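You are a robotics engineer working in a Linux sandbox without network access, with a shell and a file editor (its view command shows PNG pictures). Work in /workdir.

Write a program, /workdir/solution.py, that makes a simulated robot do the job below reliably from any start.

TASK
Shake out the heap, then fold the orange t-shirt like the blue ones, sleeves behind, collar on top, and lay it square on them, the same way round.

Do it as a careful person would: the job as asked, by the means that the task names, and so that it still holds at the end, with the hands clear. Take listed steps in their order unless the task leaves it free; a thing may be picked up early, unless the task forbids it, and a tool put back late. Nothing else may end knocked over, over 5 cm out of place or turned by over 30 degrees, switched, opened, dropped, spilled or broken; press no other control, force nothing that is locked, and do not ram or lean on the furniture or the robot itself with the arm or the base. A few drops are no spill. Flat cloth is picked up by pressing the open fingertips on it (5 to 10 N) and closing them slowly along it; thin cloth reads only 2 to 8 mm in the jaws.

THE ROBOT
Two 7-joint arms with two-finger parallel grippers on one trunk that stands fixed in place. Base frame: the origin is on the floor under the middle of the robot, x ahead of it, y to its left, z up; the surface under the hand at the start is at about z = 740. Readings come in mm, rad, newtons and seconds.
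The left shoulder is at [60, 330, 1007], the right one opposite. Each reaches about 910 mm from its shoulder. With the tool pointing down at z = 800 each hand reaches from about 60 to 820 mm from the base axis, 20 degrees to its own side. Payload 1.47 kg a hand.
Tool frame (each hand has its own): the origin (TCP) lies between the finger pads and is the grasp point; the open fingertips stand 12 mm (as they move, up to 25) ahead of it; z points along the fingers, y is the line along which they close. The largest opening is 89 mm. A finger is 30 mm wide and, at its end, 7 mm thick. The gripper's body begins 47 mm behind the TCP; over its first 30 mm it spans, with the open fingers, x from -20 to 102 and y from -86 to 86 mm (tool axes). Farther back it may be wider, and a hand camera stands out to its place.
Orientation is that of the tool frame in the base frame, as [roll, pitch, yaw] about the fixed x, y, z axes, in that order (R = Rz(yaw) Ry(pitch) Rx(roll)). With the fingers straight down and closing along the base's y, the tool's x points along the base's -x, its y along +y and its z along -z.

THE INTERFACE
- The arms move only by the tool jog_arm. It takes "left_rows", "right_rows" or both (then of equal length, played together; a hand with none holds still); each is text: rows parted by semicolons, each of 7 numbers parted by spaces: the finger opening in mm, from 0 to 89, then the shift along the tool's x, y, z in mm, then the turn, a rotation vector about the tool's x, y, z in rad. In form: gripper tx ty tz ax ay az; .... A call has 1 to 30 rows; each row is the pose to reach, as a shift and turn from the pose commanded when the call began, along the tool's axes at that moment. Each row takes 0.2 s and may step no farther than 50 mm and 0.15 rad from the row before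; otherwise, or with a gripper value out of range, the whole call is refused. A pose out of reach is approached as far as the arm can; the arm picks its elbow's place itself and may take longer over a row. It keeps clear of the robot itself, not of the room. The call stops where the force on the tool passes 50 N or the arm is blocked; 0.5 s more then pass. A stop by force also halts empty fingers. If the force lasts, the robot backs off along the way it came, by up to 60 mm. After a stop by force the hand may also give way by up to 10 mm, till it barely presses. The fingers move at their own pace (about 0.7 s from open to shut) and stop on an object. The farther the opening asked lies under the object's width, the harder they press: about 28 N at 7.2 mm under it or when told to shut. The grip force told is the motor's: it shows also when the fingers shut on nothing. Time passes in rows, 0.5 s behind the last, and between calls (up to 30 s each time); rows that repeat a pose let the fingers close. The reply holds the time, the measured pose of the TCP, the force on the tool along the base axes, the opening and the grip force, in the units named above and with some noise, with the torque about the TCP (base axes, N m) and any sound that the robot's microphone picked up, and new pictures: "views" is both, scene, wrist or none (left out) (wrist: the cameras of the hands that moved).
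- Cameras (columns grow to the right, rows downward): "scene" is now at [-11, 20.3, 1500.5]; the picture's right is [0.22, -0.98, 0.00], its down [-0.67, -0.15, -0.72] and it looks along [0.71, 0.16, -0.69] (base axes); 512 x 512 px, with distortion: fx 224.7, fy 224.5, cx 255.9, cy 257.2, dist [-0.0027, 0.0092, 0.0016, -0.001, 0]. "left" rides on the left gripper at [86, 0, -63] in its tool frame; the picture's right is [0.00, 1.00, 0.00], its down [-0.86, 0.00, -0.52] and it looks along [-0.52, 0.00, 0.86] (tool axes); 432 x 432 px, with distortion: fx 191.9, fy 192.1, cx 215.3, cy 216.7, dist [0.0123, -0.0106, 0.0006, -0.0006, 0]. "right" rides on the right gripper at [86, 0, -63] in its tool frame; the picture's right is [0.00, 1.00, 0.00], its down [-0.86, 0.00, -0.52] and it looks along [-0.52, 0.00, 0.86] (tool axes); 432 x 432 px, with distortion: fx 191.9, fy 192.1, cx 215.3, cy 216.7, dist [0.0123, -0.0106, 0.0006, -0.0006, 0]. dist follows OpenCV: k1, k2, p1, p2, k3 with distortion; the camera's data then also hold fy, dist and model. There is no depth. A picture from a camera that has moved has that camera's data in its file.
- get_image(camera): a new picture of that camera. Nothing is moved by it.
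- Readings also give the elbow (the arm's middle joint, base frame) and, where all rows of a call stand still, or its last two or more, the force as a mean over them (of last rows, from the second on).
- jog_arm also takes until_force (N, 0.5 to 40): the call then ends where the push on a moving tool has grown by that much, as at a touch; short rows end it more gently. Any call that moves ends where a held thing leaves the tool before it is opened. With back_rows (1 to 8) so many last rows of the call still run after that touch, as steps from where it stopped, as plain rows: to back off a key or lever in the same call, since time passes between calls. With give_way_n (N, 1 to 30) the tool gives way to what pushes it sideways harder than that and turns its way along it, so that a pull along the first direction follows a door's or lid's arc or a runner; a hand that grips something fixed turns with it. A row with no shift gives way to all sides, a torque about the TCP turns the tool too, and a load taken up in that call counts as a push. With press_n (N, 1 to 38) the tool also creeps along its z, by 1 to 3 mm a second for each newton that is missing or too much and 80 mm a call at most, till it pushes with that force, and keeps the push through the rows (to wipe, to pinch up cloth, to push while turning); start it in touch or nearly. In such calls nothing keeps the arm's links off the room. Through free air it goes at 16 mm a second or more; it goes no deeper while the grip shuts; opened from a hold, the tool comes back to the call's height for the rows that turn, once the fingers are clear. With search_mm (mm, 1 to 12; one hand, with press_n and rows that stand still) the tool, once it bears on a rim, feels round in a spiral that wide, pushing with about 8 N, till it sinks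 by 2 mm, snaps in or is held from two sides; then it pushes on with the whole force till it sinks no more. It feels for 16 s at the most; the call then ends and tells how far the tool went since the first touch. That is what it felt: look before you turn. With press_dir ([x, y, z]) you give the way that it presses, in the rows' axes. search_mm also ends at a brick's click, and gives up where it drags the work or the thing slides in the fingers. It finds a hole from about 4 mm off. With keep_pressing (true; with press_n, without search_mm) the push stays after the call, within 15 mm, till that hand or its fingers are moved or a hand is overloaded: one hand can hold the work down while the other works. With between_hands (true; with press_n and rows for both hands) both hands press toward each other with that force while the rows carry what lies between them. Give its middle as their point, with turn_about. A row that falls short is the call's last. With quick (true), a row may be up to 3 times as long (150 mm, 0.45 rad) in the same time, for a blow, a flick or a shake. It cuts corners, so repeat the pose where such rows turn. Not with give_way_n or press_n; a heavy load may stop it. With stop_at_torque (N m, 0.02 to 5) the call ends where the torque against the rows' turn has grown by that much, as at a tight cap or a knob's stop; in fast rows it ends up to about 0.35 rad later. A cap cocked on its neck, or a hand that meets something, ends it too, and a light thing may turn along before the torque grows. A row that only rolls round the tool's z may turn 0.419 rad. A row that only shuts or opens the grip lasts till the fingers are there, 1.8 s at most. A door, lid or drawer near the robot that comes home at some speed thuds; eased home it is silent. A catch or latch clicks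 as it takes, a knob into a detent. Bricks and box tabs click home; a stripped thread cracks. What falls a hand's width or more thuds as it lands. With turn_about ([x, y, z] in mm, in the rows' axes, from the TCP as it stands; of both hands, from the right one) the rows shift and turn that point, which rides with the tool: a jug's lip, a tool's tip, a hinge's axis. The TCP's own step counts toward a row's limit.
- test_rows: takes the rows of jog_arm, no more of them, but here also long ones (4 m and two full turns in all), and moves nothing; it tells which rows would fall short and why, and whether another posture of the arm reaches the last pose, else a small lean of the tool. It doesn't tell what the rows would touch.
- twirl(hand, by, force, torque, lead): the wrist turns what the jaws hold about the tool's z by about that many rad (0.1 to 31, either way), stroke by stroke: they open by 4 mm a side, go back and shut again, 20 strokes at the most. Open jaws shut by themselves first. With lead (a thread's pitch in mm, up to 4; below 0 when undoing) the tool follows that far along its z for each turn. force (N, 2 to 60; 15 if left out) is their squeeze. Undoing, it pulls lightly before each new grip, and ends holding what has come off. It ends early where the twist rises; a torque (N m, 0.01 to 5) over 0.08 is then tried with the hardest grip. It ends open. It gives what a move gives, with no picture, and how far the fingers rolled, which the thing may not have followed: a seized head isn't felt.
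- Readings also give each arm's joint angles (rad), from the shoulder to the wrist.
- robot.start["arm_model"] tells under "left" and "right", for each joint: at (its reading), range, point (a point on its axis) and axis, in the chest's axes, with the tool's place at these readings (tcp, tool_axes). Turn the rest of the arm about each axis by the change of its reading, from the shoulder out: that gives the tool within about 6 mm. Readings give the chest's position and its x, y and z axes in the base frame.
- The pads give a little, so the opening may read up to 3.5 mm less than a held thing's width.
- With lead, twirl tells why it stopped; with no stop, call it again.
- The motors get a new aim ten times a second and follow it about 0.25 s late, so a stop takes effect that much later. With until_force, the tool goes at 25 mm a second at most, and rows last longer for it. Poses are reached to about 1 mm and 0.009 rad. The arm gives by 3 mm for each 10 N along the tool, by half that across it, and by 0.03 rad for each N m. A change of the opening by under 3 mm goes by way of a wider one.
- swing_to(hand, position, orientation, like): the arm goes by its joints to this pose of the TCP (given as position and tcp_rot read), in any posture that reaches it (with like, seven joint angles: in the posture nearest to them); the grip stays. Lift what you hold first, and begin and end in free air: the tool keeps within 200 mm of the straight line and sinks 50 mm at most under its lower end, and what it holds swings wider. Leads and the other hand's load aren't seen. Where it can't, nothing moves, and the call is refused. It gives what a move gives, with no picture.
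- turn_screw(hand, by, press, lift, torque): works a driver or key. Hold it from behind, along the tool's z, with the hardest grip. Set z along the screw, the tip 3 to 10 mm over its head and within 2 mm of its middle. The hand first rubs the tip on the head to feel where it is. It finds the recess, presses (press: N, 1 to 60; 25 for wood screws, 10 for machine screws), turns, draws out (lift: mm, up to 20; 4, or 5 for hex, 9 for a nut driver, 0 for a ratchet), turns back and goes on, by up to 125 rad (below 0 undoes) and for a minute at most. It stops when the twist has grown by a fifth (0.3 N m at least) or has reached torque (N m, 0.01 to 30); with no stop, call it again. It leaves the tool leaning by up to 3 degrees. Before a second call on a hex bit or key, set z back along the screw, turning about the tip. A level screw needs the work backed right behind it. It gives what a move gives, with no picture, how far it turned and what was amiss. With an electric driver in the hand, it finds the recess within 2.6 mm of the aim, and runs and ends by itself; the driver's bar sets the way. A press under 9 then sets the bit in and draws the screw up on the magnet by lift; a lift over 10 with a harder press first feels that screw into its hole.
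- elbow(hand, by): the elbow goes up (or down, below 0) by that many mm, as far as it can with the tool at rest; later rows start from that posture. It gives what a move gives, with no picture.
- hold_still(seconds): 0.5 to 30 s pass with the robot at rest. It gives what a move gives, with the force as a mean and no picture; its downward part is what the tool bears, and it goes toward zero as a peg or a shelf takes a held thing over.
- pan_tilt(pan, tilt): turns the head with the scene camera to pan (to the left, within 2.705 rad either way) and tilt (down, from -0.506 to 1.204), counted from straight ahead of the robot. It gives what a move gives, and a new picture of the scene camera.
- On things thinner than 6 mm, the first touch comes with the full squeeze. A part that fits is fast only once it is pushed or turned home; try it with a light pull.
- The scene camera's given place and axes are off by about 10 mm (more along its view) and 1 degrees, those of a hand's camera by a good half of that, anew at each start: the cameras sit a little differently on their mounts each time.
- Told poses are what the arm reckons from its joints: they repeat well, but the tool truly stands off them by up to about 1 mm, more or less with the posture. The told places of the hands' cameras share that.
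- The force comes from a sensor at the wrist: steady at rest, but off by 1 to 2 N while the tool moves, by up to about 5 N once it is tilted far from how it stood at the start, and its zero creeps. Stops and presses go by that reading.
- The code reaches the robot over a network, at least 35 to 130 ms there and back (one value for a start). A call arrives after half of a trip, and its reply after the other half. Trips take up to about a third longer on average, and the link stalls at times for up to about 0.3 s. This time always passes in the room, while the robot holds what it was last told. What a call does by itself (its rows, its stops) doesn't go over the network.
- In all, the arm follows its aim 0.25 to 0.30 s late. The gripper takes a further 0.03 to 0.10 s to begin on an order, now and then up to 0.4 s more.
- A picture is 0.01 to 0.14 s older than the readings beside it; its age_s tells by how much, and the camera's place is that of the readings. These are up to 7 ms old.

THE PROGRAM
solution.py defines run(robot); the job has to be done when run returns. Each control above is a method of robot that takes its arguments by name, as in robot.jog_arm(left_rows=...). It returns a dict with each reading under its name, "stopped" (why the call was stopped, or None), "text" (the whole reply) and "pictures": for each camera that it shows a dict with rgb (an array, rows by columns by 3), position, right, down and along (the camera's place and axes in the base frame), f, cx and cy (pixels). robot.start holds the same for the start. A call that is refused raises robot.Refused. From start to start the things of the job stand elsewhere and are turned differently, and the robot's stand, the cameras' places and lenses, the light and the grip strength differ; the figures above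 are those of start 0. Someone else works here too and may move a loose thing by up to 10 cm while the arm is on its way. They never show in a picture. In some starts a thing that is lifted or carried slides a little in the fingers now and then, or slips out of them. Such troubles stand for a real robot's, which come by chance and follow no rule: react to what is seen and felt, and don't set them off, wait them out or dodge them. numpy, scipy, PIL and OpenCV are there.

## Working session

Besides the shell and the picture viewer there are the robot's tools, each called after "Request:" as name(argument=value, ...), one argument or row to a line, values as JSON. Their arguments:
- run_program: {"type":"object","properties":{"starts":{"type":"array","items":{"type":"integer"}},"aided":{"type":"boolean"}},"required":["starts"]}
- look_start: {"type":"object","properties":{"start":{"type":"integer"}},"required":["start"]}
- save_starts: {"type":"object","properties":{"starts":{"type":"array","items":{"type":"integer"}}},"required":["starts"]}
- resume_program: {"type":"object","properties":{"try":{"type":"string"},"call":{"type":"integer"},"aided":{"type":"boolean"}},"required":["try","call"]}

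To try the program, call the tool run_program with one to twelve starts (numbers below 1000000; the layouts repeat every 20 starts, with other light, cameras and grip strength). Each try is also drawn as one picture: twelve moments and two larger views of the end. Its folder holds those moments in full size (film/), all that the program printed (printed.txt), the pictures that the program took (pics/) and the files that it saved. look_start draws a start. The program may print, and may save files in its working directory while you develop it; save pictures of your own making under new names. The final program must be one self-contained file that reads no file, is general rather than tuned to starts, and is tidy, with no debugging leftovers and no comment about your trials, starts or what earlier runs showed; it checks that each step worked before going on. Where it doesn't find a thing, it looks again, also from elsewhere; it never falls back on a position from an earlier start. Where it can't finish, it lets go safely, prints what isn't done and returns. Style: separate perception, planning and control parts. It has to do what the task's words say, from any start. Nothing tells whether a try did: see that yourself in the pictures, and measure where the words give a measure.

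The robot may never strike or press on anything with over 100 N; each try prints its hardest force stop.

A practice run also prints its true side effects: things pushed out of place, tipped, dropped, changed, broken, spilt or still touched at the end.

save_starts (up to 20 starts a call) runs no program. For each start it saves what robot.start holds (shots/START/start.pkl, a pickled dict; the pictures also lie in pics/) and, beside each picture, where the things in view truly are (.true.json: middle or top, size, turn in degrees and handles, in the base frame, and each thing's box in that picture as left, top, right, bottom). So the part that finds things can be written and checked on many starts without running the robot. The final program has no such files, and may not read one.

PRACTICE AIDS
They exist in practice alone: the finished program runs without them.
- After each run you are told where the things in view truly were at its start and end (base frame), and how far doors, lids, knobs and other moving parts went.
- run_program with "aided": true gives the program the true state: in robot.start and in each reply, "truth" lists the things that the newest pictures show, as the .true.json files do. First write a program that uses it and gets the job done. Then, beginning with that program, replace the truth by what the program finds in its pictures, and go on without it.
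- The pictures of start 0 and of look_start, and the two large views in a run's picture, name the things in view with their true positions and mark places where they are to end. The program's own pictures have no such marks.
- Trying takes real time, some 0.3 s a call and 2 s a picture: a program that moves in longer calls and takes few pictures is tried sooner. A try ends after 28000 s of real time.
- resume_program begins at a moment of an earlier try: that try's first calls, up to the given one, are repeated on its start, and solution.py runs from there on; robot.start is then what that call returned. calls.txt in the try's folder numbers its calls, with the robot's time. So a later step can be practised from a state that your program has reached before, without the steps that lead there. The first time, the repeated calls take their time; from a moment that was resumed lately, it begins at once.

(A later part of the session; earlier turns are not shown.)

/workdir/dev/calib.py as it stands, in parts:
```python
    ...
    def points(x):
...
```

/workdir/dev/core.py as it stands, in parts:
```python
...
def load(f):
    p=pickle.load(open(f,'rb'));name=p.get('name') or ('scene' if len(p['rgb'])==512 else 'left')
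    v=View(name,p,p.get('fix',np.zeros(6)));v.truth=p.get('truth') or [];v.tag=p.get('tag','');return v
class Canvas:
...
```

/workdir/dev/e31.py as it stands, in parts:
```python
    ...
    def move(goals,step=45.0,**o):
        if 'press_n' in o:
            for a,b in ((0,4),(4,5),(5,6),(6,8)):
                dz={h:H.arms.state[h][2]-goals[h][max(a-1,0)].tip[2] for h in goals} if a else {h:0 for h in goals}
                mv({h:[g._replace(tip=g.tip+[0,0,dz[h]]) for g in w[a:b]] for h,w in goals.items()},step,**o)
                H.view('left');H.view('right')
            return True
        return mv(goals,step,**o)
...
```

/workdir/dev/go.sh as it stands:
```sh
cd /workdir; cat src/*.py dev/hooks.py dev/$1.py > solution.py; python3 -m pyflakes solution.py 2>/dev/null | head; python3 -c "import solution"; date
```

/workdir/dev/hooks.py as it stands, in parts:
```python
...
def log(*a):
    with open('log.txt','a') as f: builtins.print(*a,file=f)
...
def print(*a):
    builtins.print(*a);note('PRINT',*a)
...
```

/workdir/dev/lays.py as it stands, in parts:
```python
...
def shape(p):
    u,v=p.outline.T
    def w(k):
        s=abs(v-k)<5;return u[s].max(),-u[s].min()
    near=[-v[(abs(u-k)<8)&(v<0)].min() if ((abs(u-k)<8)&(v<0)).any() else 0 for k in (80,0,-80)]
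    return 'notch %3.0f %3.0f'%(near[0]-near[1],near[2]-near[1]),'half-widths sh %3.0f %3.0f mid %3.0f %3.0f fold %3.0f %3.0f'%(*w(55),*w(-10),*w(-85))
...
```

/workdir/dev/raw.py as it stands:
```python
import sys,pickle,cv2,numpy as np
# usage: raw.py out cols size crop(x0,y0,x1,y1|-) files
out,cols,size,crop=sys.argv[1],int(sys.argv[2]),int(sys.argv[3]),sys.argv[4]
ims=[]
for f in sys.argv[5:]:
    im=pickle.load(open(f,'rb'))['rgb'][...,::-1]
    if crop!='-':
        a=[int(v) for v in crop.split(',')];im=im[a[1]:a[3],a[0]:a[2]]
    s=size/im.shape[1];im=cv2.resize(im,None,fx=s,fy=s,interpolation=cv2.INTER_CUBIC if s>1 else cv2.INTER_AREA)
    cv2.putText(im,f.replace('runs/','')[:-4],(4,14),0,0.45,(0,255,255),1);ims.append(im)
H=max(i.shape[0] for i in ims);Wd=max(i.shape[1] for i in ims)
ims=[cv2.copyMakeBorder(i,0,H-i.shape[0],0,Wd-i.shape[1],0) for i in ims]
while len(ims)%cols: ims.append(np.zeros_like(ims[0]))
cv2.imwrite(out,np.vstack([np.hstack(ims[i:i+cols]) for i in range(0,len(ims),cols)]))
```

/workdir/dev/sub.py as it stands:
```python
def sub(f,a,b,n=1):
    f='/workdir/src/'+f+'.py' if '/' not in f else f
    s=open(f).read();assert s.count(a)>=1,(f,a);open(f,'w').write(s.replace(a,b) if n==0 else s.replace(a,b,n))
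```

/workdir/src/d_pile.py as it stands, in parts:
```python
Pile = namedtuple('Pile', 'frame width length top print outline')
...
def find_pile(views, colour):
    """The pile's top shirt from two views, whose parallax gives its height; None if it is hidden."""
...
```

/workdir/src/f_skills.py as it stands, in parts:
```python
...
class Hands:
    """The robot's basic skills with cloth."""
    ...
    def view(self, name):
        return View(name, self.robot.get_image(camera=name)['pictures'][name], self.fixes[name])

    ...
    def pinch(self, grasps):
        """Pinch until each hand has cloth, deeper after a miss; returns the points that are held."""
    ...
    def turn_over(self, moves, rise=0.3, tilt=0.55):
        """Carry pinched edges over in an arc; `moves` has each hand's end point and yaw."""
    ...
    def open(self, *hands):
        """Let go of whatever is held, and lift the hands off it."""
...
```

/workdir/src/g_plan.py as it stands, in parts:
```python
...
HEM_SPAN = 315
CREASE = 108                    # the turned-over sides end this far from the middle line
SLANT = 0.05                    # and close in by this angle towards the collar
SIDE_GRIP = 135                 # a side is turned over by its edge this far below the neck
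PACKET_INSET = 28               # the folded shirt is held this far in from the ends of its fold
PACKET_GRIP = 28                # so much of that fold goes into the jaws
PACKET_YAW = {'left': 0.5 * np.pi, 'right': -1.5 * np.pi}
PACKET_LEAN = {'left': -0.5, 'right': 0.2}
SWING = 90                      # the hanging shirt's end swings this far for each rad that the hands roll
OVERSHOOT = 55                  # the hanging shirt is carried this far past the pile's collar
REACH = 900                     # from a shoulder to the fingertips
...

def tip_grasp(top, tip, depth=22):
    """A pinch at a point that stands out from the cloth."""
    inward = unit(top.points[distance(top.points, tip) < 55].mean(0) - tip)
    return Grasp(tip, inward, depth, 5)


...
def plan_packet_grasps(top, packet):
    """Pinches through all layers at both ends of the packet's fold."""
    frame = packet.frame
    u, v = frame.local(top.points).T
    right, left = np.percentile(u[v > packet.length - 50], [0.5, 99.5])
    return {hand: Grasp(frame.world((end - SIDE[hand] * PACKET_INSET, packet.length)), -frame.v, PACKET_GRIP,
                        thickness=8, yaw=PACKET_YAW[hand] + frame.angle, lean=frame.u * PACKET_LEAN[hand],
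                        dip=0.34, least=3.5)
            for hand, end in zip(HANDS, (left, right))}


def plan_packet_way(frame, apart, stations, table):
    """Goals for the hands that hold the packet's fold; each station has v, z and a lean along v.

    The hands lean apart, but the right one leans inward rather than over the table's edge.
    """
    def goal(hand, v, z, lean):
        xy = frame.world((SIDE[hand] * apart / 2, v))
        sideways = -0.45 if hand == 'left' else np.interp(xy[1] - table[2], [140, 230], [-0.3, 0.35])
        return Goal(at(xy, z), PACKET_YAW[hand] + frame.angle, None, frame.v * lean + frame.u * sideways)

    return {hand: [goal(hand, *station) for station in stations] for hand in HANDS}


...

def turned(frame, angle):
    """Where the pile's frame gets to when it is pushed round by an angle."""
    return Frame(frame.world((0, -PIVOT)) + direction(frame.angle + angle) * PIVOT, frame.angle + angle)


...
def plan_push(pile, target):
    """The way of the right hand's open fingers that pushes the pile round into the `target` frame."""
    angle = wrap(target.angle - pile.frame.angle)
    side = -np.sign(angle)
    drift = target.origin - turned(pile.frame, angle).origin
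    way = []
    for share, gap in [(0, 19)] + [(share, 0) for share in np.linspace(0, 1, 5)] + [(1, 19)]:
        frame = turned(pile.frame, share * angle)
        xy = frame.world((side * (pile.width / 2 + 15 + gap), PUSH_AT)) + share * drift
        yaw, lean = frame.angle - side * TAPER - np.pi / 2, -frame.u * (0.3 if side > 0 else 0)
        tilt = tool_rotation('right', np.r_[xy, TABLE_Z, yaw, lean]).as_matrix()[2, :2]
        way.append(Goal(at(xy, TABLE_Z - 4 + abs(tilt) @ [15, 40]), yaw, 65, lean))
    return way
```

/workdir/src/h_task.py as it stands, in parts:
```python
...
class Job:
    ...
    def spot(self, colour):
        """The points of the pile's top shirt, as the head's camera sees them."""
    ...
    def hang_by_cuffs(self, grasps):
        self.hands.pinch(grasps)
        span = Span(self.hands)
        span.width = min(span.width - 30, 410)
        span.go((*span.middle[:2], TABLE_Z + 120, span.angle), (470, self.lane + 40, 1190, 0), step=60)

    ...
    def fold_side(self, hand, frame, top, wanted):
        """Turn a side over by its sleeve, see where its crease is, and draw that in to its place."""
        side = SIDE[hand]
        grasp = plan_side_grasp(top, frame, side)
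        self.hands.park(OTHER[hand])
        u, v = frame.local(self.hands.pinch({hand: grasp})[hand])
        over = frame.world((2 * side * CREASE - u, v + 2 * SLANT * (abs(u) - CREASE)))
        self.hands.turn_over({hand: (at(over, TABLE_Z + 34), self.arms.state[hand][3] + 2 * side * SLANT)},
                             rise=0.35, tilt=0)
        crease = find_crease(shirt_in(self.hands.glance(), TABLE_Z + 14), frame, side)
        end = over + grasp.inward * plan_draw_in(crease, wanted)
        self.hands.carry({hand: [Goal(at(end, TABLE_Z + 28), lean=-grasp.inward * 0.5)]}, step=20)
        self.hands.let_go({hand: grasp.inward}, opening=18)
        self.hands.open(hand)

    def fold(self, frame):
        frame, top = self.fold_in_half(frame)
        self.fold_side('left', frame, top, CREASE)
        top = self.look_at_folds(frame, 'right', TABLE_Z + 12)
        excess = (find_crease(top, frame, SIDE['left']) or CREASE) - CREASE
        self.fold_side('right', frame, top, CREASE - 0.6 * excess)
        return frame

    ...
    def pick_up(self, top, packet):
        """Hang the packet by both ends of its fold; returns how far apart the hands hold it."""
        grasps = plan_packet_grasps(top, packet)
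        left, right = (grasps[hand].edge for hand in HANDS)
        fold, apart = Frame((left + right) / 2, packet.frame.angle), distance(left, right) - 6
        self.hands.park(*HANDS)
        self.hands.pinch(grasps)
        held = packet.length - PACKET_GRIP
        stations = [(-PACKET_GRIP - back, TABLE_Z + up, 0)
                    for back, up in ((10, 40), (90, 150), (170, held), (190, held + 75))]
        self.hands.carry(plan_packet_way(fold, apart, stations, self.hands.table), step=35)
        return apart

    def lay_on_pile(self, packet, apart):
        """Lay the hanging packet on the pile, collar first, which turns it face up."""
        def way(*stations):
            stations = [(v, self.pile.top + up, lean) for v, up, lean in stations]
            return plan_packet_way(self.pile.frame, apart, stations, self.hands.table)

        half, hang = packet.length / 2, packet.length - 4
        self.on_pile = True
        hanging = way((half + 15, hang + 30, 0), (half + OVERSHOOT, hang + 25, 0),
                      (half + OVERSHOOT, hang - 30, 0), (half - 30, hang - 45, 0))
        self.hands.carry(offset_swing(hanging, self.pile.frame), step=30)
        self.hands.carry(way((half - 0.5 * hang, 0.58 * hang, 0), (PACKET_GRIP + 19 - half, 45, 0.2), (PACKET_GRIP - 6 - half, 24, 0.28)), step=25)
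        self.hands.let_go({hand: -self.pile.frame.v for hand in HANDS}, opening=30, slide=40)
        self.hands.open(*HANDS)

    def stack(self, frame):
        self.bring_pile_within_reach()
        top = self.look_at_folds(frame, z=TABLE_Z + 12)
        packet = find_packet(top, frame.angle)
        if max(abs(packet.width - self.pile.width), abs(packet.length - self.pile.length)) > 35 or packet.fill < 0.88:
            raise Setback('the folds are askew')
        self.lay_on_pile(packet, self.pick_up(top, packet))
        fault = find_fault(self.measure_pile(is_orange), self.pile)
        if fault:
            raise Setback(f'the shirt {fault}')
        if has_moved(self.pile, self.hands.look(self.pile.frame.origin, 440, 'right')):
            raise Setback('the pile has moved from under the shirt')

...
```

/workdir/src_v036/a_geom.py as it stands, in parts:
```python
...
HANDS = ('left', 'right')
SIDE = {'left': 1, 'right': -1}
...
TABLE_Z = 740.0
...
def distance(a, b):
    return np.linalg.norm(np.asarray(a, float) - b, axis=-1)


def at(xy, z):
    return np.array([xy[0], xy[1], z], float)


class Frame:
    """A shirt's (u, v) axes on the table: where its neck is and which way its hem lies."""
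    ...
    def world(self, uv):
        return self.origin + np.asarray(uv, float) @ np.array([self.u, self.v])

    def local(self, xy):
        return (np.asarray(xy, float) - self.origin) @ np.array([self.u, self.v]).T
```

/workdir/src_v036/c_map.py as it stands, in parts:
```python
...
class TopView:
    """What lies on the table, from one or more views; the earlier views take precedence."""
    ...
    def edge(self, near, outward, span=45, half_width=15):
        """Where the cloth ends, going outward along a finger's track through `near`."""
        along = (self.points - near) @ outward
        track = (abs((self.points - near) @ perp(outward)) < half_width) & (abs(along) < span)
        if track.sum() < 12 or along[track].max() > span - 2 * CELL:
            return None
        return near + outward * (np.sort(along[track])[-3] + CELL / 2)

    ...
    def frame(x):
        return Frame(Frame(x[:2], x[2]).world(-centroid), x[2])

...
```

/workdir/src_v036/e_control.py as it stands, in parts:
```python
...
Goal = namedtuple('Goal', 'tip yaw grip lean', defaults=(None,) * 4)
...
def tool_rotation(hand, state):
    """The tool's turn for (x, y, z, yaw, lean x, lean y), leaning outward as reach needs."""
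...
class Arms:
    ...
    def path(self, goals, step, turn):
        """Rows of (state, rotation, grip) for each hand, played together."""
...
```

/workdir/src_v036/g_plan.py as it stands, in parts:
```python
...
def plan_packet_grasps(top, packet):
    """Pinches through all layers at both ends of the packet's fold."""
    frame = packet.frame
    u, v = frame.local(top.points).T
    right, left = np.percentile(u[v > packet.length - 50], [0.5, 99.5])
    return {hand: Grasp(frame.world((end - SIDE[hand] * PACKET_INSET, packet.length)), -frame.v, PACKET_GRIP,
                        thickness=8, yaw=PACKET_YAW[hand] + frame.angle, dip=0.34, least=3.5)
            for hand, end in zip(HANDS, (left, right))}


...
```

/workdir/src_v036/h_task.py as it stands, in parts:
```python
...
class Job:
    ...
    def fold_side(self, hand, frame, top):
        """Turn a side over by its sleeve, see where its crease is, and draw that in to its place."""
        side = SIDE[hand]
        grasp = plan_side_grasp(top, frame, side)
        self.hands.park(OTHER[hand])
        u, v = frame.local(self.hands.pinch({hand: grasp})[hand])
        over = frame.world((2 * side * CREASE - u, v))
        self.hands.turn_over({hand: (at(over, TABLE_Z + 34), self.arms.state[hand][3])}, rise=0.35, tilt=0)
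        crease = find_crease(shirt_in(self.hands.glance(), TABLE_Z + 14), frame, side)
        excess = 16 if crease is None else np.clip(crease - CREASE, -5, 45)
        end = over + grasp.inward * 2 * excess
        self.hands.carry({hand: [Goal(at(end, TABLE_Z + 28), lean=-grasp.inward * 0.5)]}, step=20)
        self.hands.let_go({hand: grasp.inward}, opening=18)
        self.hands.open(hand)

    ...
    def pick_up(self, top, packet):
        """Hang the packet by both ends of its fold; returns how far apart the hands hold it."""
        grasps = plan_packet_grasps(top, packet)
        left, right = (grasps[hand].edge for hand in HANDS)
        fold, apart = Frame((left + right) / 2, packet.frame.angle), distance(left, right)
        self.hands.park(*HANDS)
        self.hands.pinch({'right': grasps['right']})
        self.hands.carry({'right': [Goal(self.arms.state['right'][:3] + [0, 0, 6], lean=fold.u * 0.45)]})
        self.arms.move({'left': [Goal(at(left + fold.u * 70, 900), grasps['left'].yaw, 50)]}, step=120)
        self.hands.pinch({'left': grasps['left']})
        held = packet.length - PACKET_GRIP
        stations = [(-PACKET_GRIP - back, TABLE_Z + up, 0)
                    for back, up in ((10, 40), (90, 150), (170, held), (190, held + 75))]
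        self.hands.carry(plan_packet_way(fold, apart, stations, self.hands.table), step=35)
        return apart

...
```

```bash
cd /workdir; cat > dev/rel.sh <<'E'
cd /workdir; r=$(ls -d runs/0* | tail -1); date; cut -c1-250 $r/log.txt | sed 's/j\[[^]]*\]//g' | grep -E "lay_on|smooth|NOTE" | grep -vE "park|pic (left|right)" | cut -c1-190
cd dev; python3 lays.py ../$r; cd ..
python3 dev/raw.py pics/a.png 6 300 100,0,320,330 $(ls $r/*_left.pkl | tail -n +3)
python3 - $r <<'P'
import sys;sys.path.insert(0,'/workdir/dev')
from core import *
a=cv2.imread('/workdir/pics/a.png')
ims=[]
for f in [f for f in sorted(glob.glob(sys.argv[1]+'/*_right.pkl')) if 'measure' in load(f).tag]:
    v=load(f);t=TopView([v],795);m=(t.points.max(0)+t.points.min(0))/2;R=175
    ims.append(Canvas(v,(m[0]-R,m[0]+R,m[1]-R,m[1]+R),0.8,795,f[5:]).im[:437,:437,::-1])
b=np.hstack(ims[-4:]);W=max(a.shape[1],b.shape[1])
cv2.imwrite('/workdir/pics/a.png',np.vstack([np.pad(x,((0,0),(0,W-x.shape[1]),(0,0))) for x in (a,b)]))
P
E
sh dev/rel.sh
```

```text
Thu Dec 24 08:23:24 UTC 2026
NOTE find_packet [387.  75.] 0.0 232.0 256.0 0.92
13 [110s sim 226.0] reach/lay_on_pile/stack l:[661, -227, 982] w5.2 F[0.7, 0.0, 0.1]  r:[729, -368, 982] w3.2 F[-0.4, -0.4, -0.4] 
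14 [136s sim 229.3] reach/lay_on_pile/stack l:[487, -320, 801] w5.2 F[1.3, -1.1, 2.3]  r:[555, -459, 800] w3.6 F[1.1, -0.3, 3.0] 
16 [155s sim 231.9] lay_on_pile/stack/run l:[476, -325, 794] w22.4 F[0.4, 0.4, 1.6]  r:[545, -465, 794] w21.6 F[1.2, -1.0, 2.1] 
18 [169s sim 233.9] lay_on_pile/stack/run l:[464, -332, 794] w22.0 F[0.4, 0.7, 0.2]  r:[532, -471, 793] w21.6 F[0.6, -1.0, 0.9] 
20 [178s sim 235.1] lay_on_pile/stack/run l:[451, -338, 794] w22.4 F[0.6, 0.6, 0.0]  r:[519, -478, 792] w21.6 F[0.6, -1.1, 0.9] 
22 [187s sim 237.1] lay_on_pile/stack/run l:[424, -352, 836] w22.4 F[0.6, 0.5, -0.2]  r:[492, -492, 835] w21.6 F[0.2, -0.7, 0.7] 
24 [189s sim 238.8] open/lay_on_pile/stack l:[424, -352, 899] w40.5 F[0.7, 0.7, -0.2]  r:[491, -491, 898] w39.6 F[0.1, -0.6, 0.2] 
NOTE find_pile [ 603.4 -350.9] 0.462 [226.3 252.7 809.2] [ 12.  -36.9] bulge 15.423 fill 0.865
NOTE find_fault has something sticking out edges [ -7.3 -15.6] [2.9 1.3] -0.006
NOTE PRINT Setback: the shirt has something sticking out.
047_183/031 pk 232 prot  0  4 notch  11   2 half-widths sh 106 112 mid 110 110 fold 111 107 fill 0.865 top 809 pu  12 5.6/4.1 5.2/3.6(-0.1) 5.2/3.2
```

View /workdir/pics/a.png

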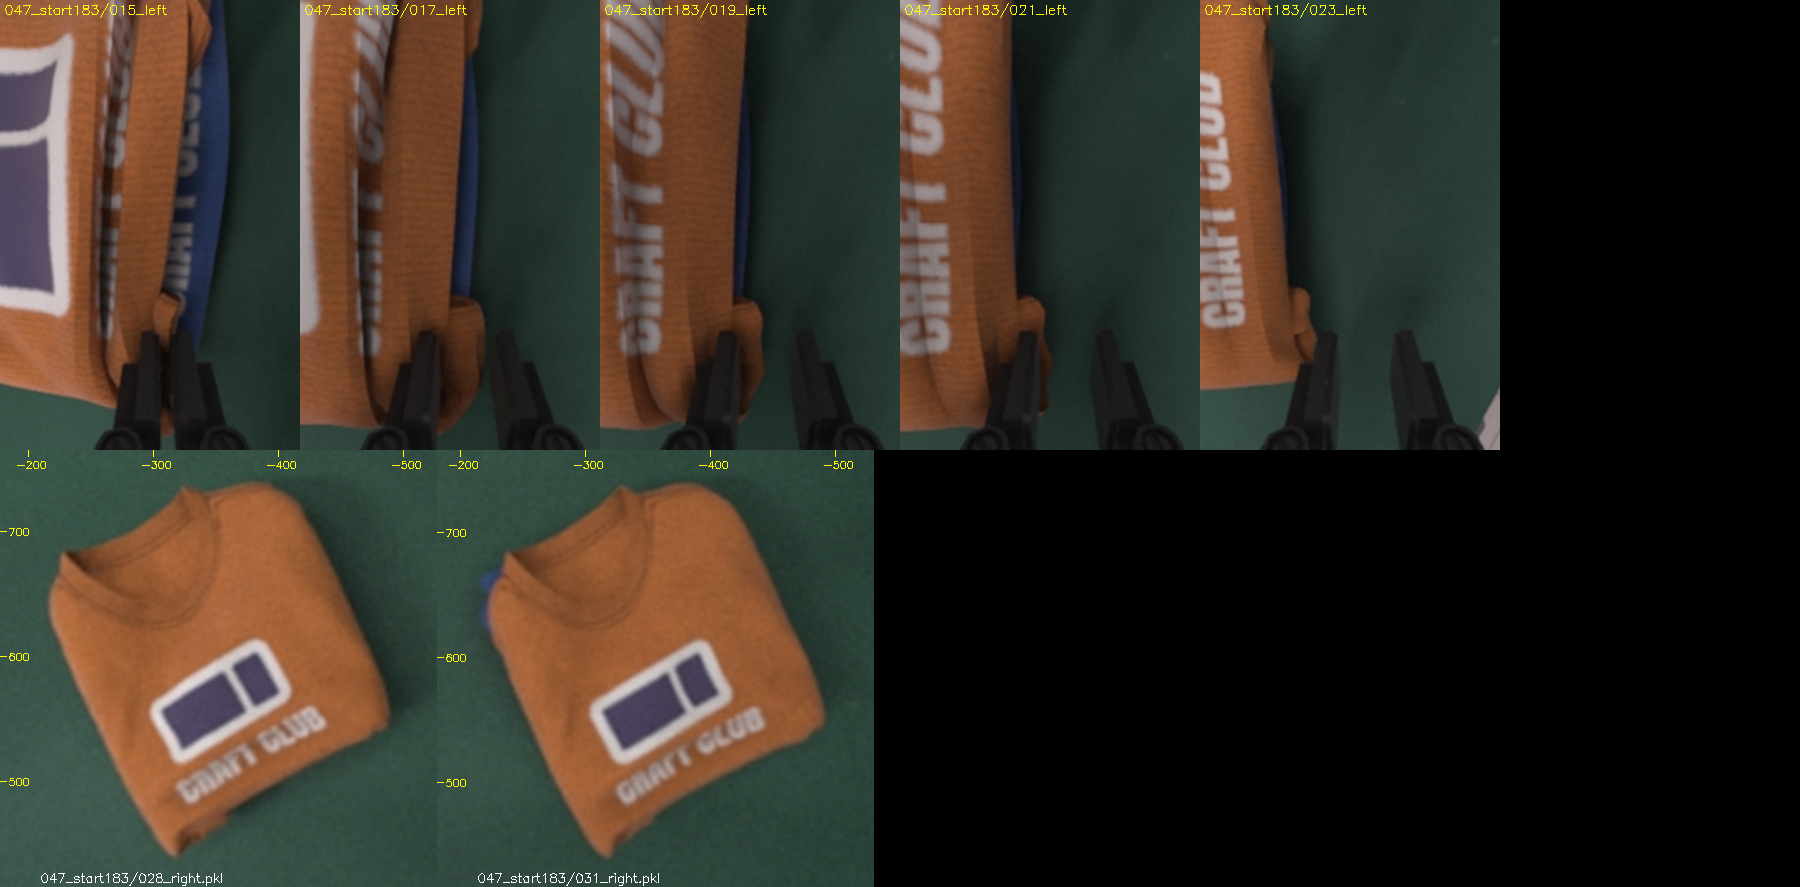

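```bash
cd /workdir/dev; python3 - <<'E'
from core import *
import re
v=load('../runs/047_start183/031_right.pkl');print(v.truth)
for r in sorted(glob.glob('../runs/045_*')+glob.glob('../runs/036_*')):
    last=[]
    for l in open(r+'/log.txt'):
        m=re.match(r'(\d+) pic (\w+)',l)
        if m: last.append(f'{r}/{int(m[1]):03d}_{m[2]}.pkl')
        if l.startswith('NOTE find_fault'):
            p=find_pile([load(f) for f in last[-2:]],is_orange)
            t=[t for t in load(last[-1]).truth if 'orange' in t['name']][0]
            print(last[-1][8:-10],'top %.0f'%p.top,'%.0f %.0f'%(p.width,p.length),{k:v for k,v in t.items() if k in('size','middle','lies_open','top')})
E
```

```text
[{'name': 'orange club t-shirt', 'centre': [594.0, -355.0, 795.0], 'corners': [[440.0, -319.0, 787.0], [555.0, -488.0, 791.0], [742.0, -392.0, 783.0], [650.0, -226.0, 807.0]], 'top_z': 817.0, 'own_corners': [[668.0, -270.0, 784.0], [717.0, -335.0, 783.0], [649.0, -377.0, 783.0], [603.0, -354.0, 783.0]], 'lies_open': 0.29, 'neck': [704.0, -286.0, 792.0]}, {'name': 'folded club t-shirt', 'centre': [610.0, -345.0, 771.0], 'size': [215.0, 244.0, 21.0], 'yaw': -62.0, 'tilt': 0, 'foot_top_z': [761.0, 781.0]}, {'name': 'folded club t-shirt', 'centre': [615.0, -340.0, 750.0], 'size': [215.0, 244.0, 21.0], 'yaw': -64.0, 'tilt': 0, 'foot_top_z': [738.0, 762.0]}]
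036_start172/209 top 807 229 241 {'lies_open': 0.3}
036_start174/160 top 805 239 262 {'lies_open': 0.31}
036_start174/333 top 816 220 242 {'lies_open': 0.3}
036_start175/223 top 808 247 243 {'lies_open': 0.33}
036_start178/182 top 807 205 245 {'lies_open': 0.27}
036_start179/268 top 812 210 245 {'lies_open': 0.27}
036_start183/330 top 812 231 236 {'lies_open': 0.3}
045_start184/160 top 809 225 249 {'lies_open': 0.28}
045_start185/147 top 814 221 239 {'lies_open': 0.29}
045_start186/146 top 812 217 248 {'lies_open': 0.28}
045_start187/146 top 819 225 243 {'lies_open': 0.28}
045_start187/334 top 820 210 241 {'lies_open': 0.27}
045_start188/170 top 814 208 250 {'lies_open': 0.27}
045_start188/335 top 811 213 241 {'lies_open': 0.27}
045_start189/249 top 807 233 248 {'lies_open': 0.3}
045_start190/218 top 804 233 255 {'lies_open': 0.29}
045_start191/333 top 815 202 241 {'lies_open': 0.26}
045_start192/250 top 811 213 250 {'lies_open': 0.27}
045_start197/156 top 803 228 246 {'lies_open': 0.29}
045_start197/336 top 802 248 249 {'lies_open': 0.3}
045_start199/203 top 811 227 252 {'lies_open': 0.29}
045_start202/157 top 810 219 253 {'lies_open': 0.28}
045_start202/303 top 810 227 245 {'lies_open': 0.28}
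```

```bash
cd /workdir/dev; cat > truesize.py <<'E'
# truesize.py runs: own measures beside the true corners of the laid shirt, in the true pile's frame
from core import *
import re
for r in sys.argv[1:]:
    last=[]
    for l in open(r+'/log.txt'):
        m=re.match(r'(\d+) pic (\w+)',l)
        if m: last.append(f'{r}/{int(m[1]):03d}_{m[2]}.pkl')
        if l.startswith('NOTE find_fault'):
            p=find_pile([load(f) for f in last[-2:]],is_orange);T=load(last[-1]).truth
            t=[t for t in T if 'orange' in t['name']][0];b=max([t for t in T if 'folded' in t['name']],key=lambda t:t['centre'][2],default=None)
            if b is None: print(last[-1][8:-10],'no pile');continue
            F=Frame(b['centre'][:2],np.radians(b['yaw']+90));c=F.local(np.array(t['corners'])[:,:2])
            o=F.local(p.frame.world(p.outline))
            print(last[-1][8:-10].replace('start',''),'top %.0f true %.0f mid %.0f'%(p.top,t['top_z'],t['centre'][2]),'own',np.r_[o.min(0),o.max(0)].round(),'true corners',np.r_[c.min(0),c.max(0)].round(),'centre',F.local(t['centre'][:2]).round(),'neck',F.local(t['neck'][:2]).round(),l[16:40].split(' edges')[0])
E
python3 truesize.py ../runs/036_* ../runs/045_* ../runs/04[67]*
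```

```text
036_172/209 top 807 true 814 mid 794 own [-114. -120.  115.  123.] true corners [-112. -121.  113.  106.] centre [ 1. -7.] neck [  2. 117.] None
036_174/160 top 805 true 822 mid 795 own [-115. -126.  121.  142.] true corners [-108. -113.  117.  120.] centre [ 7. -4.] neck [  2. 133.] is not of the size of th
036_174/333 top 816 true 820 mid 796 own [-105. -123.  116.  123.] true corners [-103. -122.  114.  105.] centre [  7. -13.] neck [ -5. 121.] None
036_175/223 top 808 true 817 mid 793 own [-121. -116.  127.  130.] true corners [-114. -102.  124.  113.] centre [6. 5.] neck [ 25. 129.] is not of the size of th
036_178/182 top 807 true 816 mid 795 own [ -99. -122.  109.  126.] true corners [-101. -114.   99.  123.] centre [ 4. -7.] neck [ -1. 113.] None
036_179/268 top 812 true 818 mid 794 own [-102. -129.  109.  116.] true corners [ -99. -125.  105.  112.] centre [  2. -16.] neck [  2. 110.] None
036_183/330 top 812 true 821 mid 796 own [-111. -118.  120.  119.] true corners [-107. -112.  110.  112.] centre [ 4. -8.] neck [ -5. 118.] None
045_184/160 top 809 true 818 mid 794 own [-107. -130.  123.  125.] true corners [-104. -128.  109.  118.] centre [ 13. -18.] neck [ 10. 113.] None
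045_185/147 top 814 true 822 mid 794 own [-106. -133.  115.  111.] true corners [-101. -131.  110.  110.] centre [  6. -22.] neck [  8. 105.] None
045_186/146 top 812 true 816 mid 795 own [-103. -139.  114.  112.] true corners [-102. -136.  115.  113.] centre [  6. -25.] neck [ -4. 104.] None
045_187/146 top 819 true 821 mid 796 own [-112. -134.  114.  118.] true corners [-102. -134.  113.   99.] centre [ -6. -19.] neck [-21. 112.] is not a rectangle
045_187/334 top 820 true 821 mid 796 own [-106. -129.  106.  116.] true corners [-103. -133.  105.   92.] centre [ -1. -20.] neck [ -4. 111.] None
045_188/170 top 814 true 818 mid 796 own [ -98. -125.  110.  124.] true corners [ -93. -120.  109.  130.] centre [ 11. -14.] neck [  5. 104.] is not a rectangle
045_188/335 top 811 true 820 mid 795 own [-103. -127.  111.  115.] true corners [-102. -126.  101.  112.] centre [  5. -19.] neck [  9. 106.] None
045_189/249 top 807 true 813 mid 793 own [-116. -129.  118.  121.] true corners [-113. -128.  113.   95.] centre [  3. -18.] neck [ -4. 110.] is not of the size of th
045_190/218 top 804 true 815 mid 792 own [-110. -129.  124.  123.] true corners [-107. -127.  116.  109.] centre [  9. -15.] neck [-11. 112.] is not a rectangle
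045_191/333 top 815 true 819 mid 797 own [ -90. -131.  111.  110.] true corners [ -89. -130.  105.  102.] centre [ 10. -21.] neck [ 10. 106.] None
045_192/250 top 811 true 817 mid 794 own [ -98. -136.  116.  115.] true corners [ -99. -128.  107.  119.] centre [ 13. -25.] neck [13. 91.] is not a rectangle
045_197/156 top 803 true 817 mid 793 own [-104. -137.  125.  111.] true corners [-100. -131.  112.  102.] centre [ 10. -22.] neck [-12. 104.] does not show its collar
045_197/336 top 802 true 825 mid 792 own [-126. -133.  124.  122.] true corners [-105. -129.  107.  105.] centre [  5. -17.] neck [ 20. 115.] is not of the size of th
045_199/203 top 811 true 818 mid 794 own [-108. -129.  120.  125.] true corners [-106. -128.  104.  111.] centre [  3. -13.] neck [ -7. 120.] None
045_202/157 top 810 true 817 mid 795 own [-109. -134.  107.  125.] true corners [-100. -129.   95.  105.] centre [ -3. -12.] neck [-20. 120.] has something sticking o
045_202/303 top 810 true 818 mid 795 own [-114. -136.  115.  116.] true corners [-100. -134.  112.   90.] centre [ -4. -18.] neck [ -5. 109.] is not a rectangle
046_183/045 top 815 true 819 mid 796 own [-117. -121.  113.  124.] true corners [-108. -121.  107.  100.] centre [ -2. -10.] neck [ -6. 119.] None
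047_183/031 top 809 true 817 mid 795 own [-116. -134.  112.  118.] true corners [-103. -138.  103.   94.] centre [ -1. -19.] neck [  8. 111.] has something sticking o
```

```bash
cd /workdir; cp -r src src_v045; cp src_v036/f_skills.py src/f_skills.py; cd dev; python3 - <<'E'
from sub import sub
sub('g_plan',"""SLANT = 0.05                    # and close in by this angle towards the collar
SIDE_GRIP = 135 ""","""SIDE_GRIP = 127 """)
sub('g_plan',"CREASE = 108 ","CREASE = 106 ")
sub('g_plan',"PACKET_GRIP = 28 ","PACKET_GRIP = 32 ")
sub('g_plan',"""PACKET_LEAN = {'left': -0.5, 'right': 0.2}
SWING = 90                      # the hanging shirt's end swings this far for each rad that the hands roll
""","")
sub('g_plan',"""thickness=8, yaw=PACKET_YAW[hand] + frame.angle, lean=frame.u * PACKET_LEAN[hand],
                        dip=0.34, least=3.5)""","""thickness=8, yaw=PACKET_YAW[hand] + frame.angle, dip=0.34, least=3.5)""")
s=open('/workdir/src/g_plan.py').read()
a=s.index('def plan_packet_way');b=s.index('def turned')
s=s[:a]+'''def plan_packet_way(frame, apart, stations, table, grip=None):
    """Goals for the hands at the packet's fold; each station has v, z and a lean along v.

    The hands lean apart, but the right one leans inward rather than over the table's edge.
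    """
    def goal(hand, v, z, lean):
        xy = frame.world((SIDE[hand] * apart / 2, v))
        sideways = -0.25 if hand == 'left' else np.interp(xy[1] - table[2], [140, 205], [-0.3, 0.25])
        yaw, lean = PACKET_YAW[hand] + frame.angle, frame.v * lean + frame.u * sideways
        return Goal(at(xy, z + corner_drop(hand, np.r_[xy, z, yaw, lean], 0)), yaw, grip, lean)

    return {hand: [goal(hand, *station) for station in stations] for hand in HANDS}


'''+s[b:]
s=s.replace('''        tilt = tool_rotation('right', np.r_[xy, TABLE_Z, yaw, lean]).as_matrix()[2, :2]
        way.append(Goal(at(xy, TABLE_Z - 4 + abs(tilt) @ [15, 40]), yaw, 65, lean))
''','''        way.append(Goal(at(xy, TABLE_Z - 4 + corner_drop('right', np.r_[xy, TABLE_Z, yaw, lean], 80)), yaw, 65, lean))
''')
s=s.replace('''def tip_grasp(''','''def corner_drop(hand, state, spread):
    """How far the lowest corner of fingers that are `spread` apart lies below their middle."""
    return abs(tool_rotation(hand, state).as_matrix()[2, :2]) @ [15, spread / 2]


def tip_grasp(''')
open('/workdir/src/g_plan.py','w').write(s)
sub('h_task',"""        over = frame.world((2 * side * CREASE - u, v + 2 * SLANT * (abs(u) - CREASE)))
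        self.hands.turn_over({hand: (at(over, TABLE_Z + 34), self.arms.state[hand][3] + 2 * side * SLANT)},
                             rise=0.35, tilt=0)
""","""        over = frame.world((2 * side * CREASE - u, v))
        self.hands.turn_over({hand: (at(over, TABLE_Z + 34), self.arms.state[hand][3])}, rise=0.35, tilt=0)
""")
sub('h_task',"distance(left, right) - 6","distance(left, right)")
sub('h_task',"""        self.hands.pinch(grasps)
        held =""","""        self.hands.pinch({'right': grasps['right']})
        self.hands.carry({'right': [Goal(self.arms.state['right'][:3] + [0, 0, 6], lean=fold.u * 0.45)]})
        self.arms.move({'left': [Goal(at(left + fold.u * 70, 900), grasps['left'].yaw, 50)]}, step=120)
        self.hands.pinch({'left': grasps['left']})
        held =""")
s=open('/workdir/src/h_task.py').read()
a=s.index('    def lay_on_pile');b=s.index('    def stack')
s=s[:a]+'''    def lay_on_pile(self, packet, apart):
        """Lay the hanging packet on the pile collar first, which turns it face up, and stroke its fold flat."""
        def way(*stations, grip=None):
            stations = [(v, self.pile.top + up, lean) for v, up, lean in stations]
            return plan_packet_way(self.pile.frame, apart, stations, self.hands.table, grip)

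        half, hang = packet.length / 2, packet.length - 10
        end = PACKET_GRIP + 8 - half
        self.on_pile = True
        self.hands.carry(way((half + 15, hang + 30, 0), (half + OVERSHOOT, hang + 25, 0),
                             (half + OVERSHOOT, hang - 30, 0)), step=30)
        self.hands.carry(way((half - 30, hang - 45, 0), (half - 0.5 * hang, 0.58 * hang, 0),
                             (end + 25, 41, 0.2), (end, 20, 0.28)), step=25)
        self.arms.move(way((end - 4, 18, 0.15), (end - 11, 12, 0), (end - 50, 12, 0), grip=22), step=12)
        self.hands.open(*HANDS)

'''+s[b:]
open('/workdir/src/h_task.py','w').write(s)
E
cat > e36.py <<'E'
PILES={0:Pile(Frame((608.7,-345.2),0.468),215.7,238.3,776.2,np.array([3.8,-37.4]),None),
 1:Pile(Frame((572.7,-281.5),-0.038),214.5,238.3,775.9,np.array([6,-37.7]),None)}
_carry=Hands.carry
def carry(self,goals,step=45.0):
    _carry(self,goals,step)
    if len(goals)==2: self.view('left')
Hands.carry=carry
_open=Hands.open
def open_(self,*h):
    if len(h)==2: self.view('left')
    _open(self,*h)
Hands.open=open_
def run(robot):
    job=Job(robot);c=job.spot(is_blue).mean(0)
    job.pile=min(PILES.values(),key=lambda p:distance(p.frame.origin,c))
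    job.bring_pile_within_reach=lambda:None
    try: job.stack(Frame((390,80),0.03))
    except Setback as e: print(e)
E
sh go.sh e36
```

```text
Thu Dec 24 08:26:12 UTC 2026
```

Request:
resume_program(
  try="038_start183",
  call=132,
  aided=true,
)

```text
start 183: the program ran to its end; ended at 249 s after 32 calls; force stops 0; side effects: none; picture: runs/048_start183/film.png
truly, at the start (base frame, mm): orange club t-shirt middle [485.0, 95.0, 777.0], its own corners (two of the hem, then the upper outer ends) [[473.0, 163.0, 742.0], [503.0, 119.0, 742.0], [495.0, -14.0, 741.0], [422.0, 109.0, 745.0]], the middle of its top edge [478.0, 59.0, 797.0], 16% lying open; folded club t-shirt middle [610.0, -345.0, 771.0], turned -62.0 degrees; folded club t-shirt middle [615.0, -340.0, 750.0], turned -63.0 degrees
truly, at the end (base frame, mm): orange club t-shirt middle [611.0, -355.0, 797.0], its own corners (two of the hem, then the upper outer ends) [[681.0, -285.0, 783.0], [736.0, -341.0, 783.0], [644.0, -378.0, 792.0], [598.0, -358.0, 784.0]], the middle of its top edge [728.0, -294.0, 786.0], 28% lying open; folded club t-shirt middle [610.0, -345.0, 771.0], turned -62.0 degrees; folded club t-shirt middle [615.0, -340.0, 750.0], turned -63.0 degrees
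the shirt is not a rectangle
```

```bash
cd /workdir; sh dev/rel.sh
```

```text
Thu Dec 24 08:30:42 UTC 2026
NOTE find_packet [387.  75.] 0.0 232.0 256.0 0.92
19 [161s sim 232.5] reach/lay_on_pile/stack l:[736, -189, 1000] w4.8 F[0.9, 0.2, 0.3]  r:[807, -334, 991] w3.6 F[-0.6, -1.5, -1.0] 
21 [189s sim 236.7] reach/lay_on_pile/stack l:[495, -313, 799] w4.8 F[1.1, -0.8, 1.3]  r:[566, -456, 798] w3.6 F[1.2, -0.2, 2.7] 
23 [204s sim 239.2] lay_on_pile/stack/run l:[451, -335, 792] w21.6 F[-0.1, 0.5, 0.0]  r:[521, -479, 789] w21.6 F[0.5, -0.7, 0.8] 
25 [213s sim 241.8] open/open_/lay_on_pile l:[450, -336, 899] w39.6 F[0.2, 0.5, 0.2]  r:[521, -479, 897] w39.6 F[0.4, -1.0, 0.9] 
NOTE find_pile [ 620.1 -349.3] 0.433 [222.  249.1 814.2] [ 10.3 -32.3] bulge 13.658 fill 0.85
NOTE find_fault is not a rectangle edges [-13.6   4.8] [-2.3 13.8] -0.035
NOTE PRINT the shirt is not a rectangle
048_183/032 pk 232 prot  0  4 notch  15   3 half-widths sh  99 111 mid 109 108 fold 107 104 fill 0.850 top 814 pu  10 4.8/3.6(-0.3) 4.8/3.6 4.8/3.6
```

View /workdir/pics/a.png

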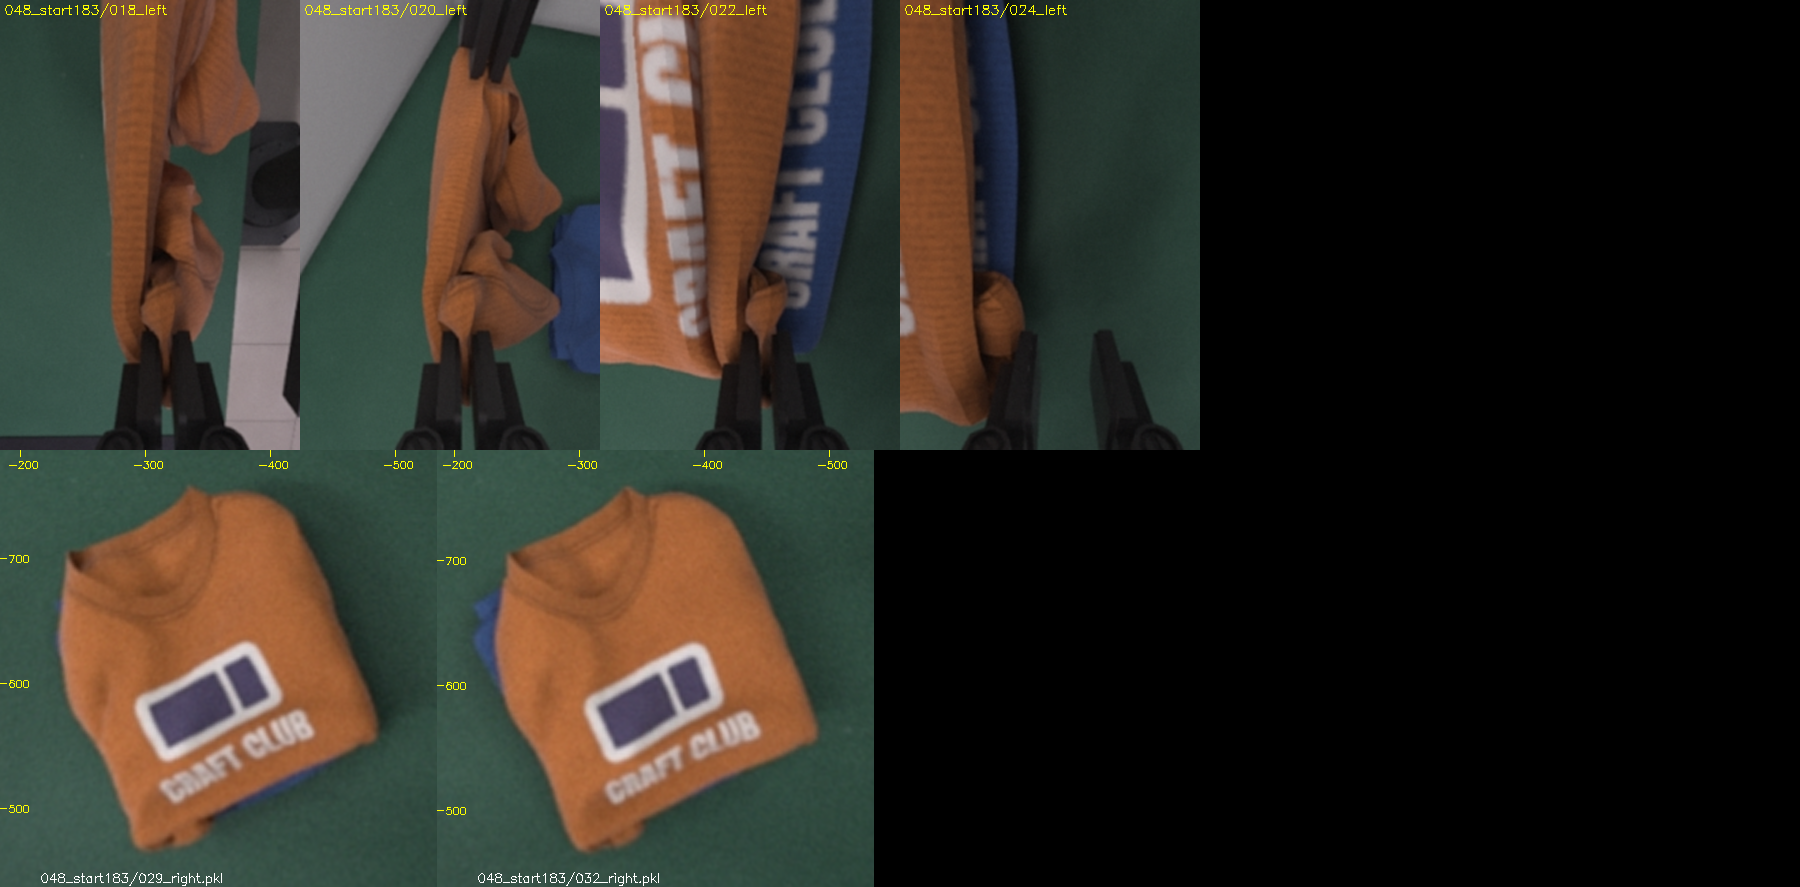

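```bash
cd /workdir; grep -E "pinch|pick_up" runs/048_start183/log.txt | sed 's/j\[[^]]*\]//g' | grep -v " pic " | cut -c1-200; cp dev/e36.py dev/e37.py; echo "PACKET_GRIP=42" >> dev/e37.py; sh dev/go.sh e37
```

```text
6 [6s sim 208.3] park/pick_up/stack l:[400, 400, 1050] w40.0 F[0.0, -0.6, -0.2] 
7 [7s sim 210.2] reach/pinch_once/pinch r:[638, 3, 807] w52.8 F[1.1, -0.5, 0.8] 
9 [12s sim 211.9] pinch_once/pinch/pick_up r:[636, 2, 751] w52.8 F[0.0, 0.1, 1.7] 
10 [31s sim 214.2] pinch_once/pinch/pick_up r:[610, 3, 749] w4.3 F[1.8, 0.3, 5.2] 
11 [45s sim 215.9] reach/pick_up/stack r:[610, 3, 754] w4.1 F[-0.1, -2.6, 4.4] 
12 [59s sim 217.8] pick_up/stack/run l:[643, 233, 899] w50.0 F[-0.3, -0.5, -0.2] 
13 [67s sim 218.8] reach/pinch_once/pinch l:[639, 163, 809] w53.2 F[-0.2, 0.3, 0.7] 
15 [85s sim 221.2] pinch_once/pinch/pick_up l:[632, 162, 751] w53.2 F[-0.8, 0.7, -0.1] 
16 [105s sim 223.7] pinch_once/pinch/pick_up l:[606, 162, 748] w6.4 F[0.9, 1.0, 5.2] 
17 [129s sim 227.3] reach/pick_up/stack l:[419, 163, 1040] w4.8 F[-0.1, 0.1, -0.7]  r:[420, 1, 1040] w3.6 F[0.1, -0.6, 0.2] 
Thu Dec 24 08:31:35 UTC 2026
```

Request:
resume_program(
  try="038_start183",
  call=132,
  aided=true,
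)

```text
start 183: the program ran to its end; ended at 255 s after 35 calls; force stops 0; side effects: none; picture: runs/049_start183/film.png
truly, at the start (base frame, mm): orange club t-shirt middle [485.0, 95.0, 777.0], its own corners (two of the hem, then the upper outer ends) [[473.0, 163.0, 742.0], [503.0, 119.0, 742.0], [495.0, -14.0, 741.0], [422.0, 109.0, 745.0]], the middle of its top edge [478.0, 59.0, 797.0], 16% lying open; folded club t-shirt middle [610.0, -345.0, 771.0], turned -62.0 degrees; folded club t-shirt middle [615.0, -340.0, 750.0], turned -63.0 degrees
truly, at the end (base frame, mm): orange club t-shirt middle [587.0, -352.0, 796.0], its own corners (two of the hem, then the upper outer ends) [[645.0, -302.0, 789.0], [689.0, -322.0, 783.0], [640.0, -382.0, 785.0], [577.0, -340.0, 782.0]], the middle of its top edge [693.0, -276.0, 783.0], 28% lying open; folded club t-shirt middle [610.0, -345.0, 771.0], turned -62.0 degrees; folded club t-shirt middle [615.0, -340.0, 750.0], turned -63.0 degrees
```

```bash
cd /workdir; sh dev/rel.sh; grep -E "pinch|pick_up" runs/049_start183/log.txt | sed 's/j\[[^]]*\]//g' | grep -v " pic " | cut -c1-200
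```

```text
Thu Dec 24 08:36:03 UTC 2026
NOTE find_packet [387.  75.] 0.0 232.0 256.0 0.92
19 [143s sim 233.9] reach/lay_on_pile/stack l:[736, -189, 1000] w6.9 F[1.8, -0.5, 0.2]  r:[807, -335, 991] w7.1 F[-1.0, -0.7, -0.9] 
21 [172s sim 238.1] reach/lay_on_pile/stack l:[503, -308, 799] w7.1 F[1.5, -0.6, 2.3]  r:[574, -452, 798] w7.6 F[1.0, -0.7, 1.7] 
23 [194s sim 241.1] lay_on_pile/stack/run l:[458, -332, 791] w22.0 F[0.0, 0.7, 0.6]  r:[529, -475, 789] w22.0 F[0.4, -0.8, 1.0] 
25 [209s sim 243.8] open/open_/lay_on_pile l:[458, -331, 898] w40.0 F[0.2, 0.3, 0.1]  r:[530, -475, 895] w39.6 F[0.0, -0.3, 1.0] 
NOTE find_pile [ 598.9 -345.5] 0.538 [218.5 235.6 816.8] [ 16.  -35.1] bulge 6.793 fill 0.867
NOTE find_fault None edges [  4.6 -12.1] [ 7.9 -5.8] 0.07
NOTE has_moved False
049_183/032 pk 232 prot  0  4 notch   8   2 half-widths sh 106 109 mid 105 106 fold 105 100 fill 0.867 top 817 pu  16 7.1/7.6(-0.7) 6.9/7.1 7.1/7.6
6 [6s sim 209.1] park/pick_up/stack l:[401, 399, 1050] w40.0 F[-0.3, 0.1, 0.0] 
7 [7s sim 211.0] reach/pinch_once/pinch r:[633, 3, 810] w62.9 F[0.5, 0.3, 1.7] 
9 [12s sim 212.7] pinch_once/pinch/pick_up r:[631, 3, 752] w62.9 F[0.2, 0.2, 0.9] 
10 [26s sim 215.0] pinch_once/pinch/pick_up r:[600, 4, 748] w7.6 F[1.9, 0.7, 5.3] 
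11 [37s sim 216.7] reach/pick_up/stack r:[600, 3, 754] w7.6 F[0.5, -2.2, 5.9] 
12 [50s sim 219.2] pick_up/stack/run l:[644, 235, 901] w50.0 F[-0.3, -0.3, -0.2] 
13 [58s sim 220.6] reach/pinch_once/pinch l:[633, 164, 809] w63.1 F[-0.7, 0.5, -0.3] 
15 [73s sim 222.9] pinch_once/pinch/pick_up l:[627, 163, 752] w63.1 F[-0.5, 0.1, -0.2] 
16 [88s sim 225.2] pinch_once/pinch/pick_up l:[597, 162, 749] w7.6 F[1.3, 0.2, 6.0] 
17 [111s sim 228.7] reach/pick_up/stack l:[409, 163, 1029] w7.1 F[0.0, 0.2, -1.0]  r:[409, 1, 1029] w7.6 F[0.1, -1.1, -0.3] 
```

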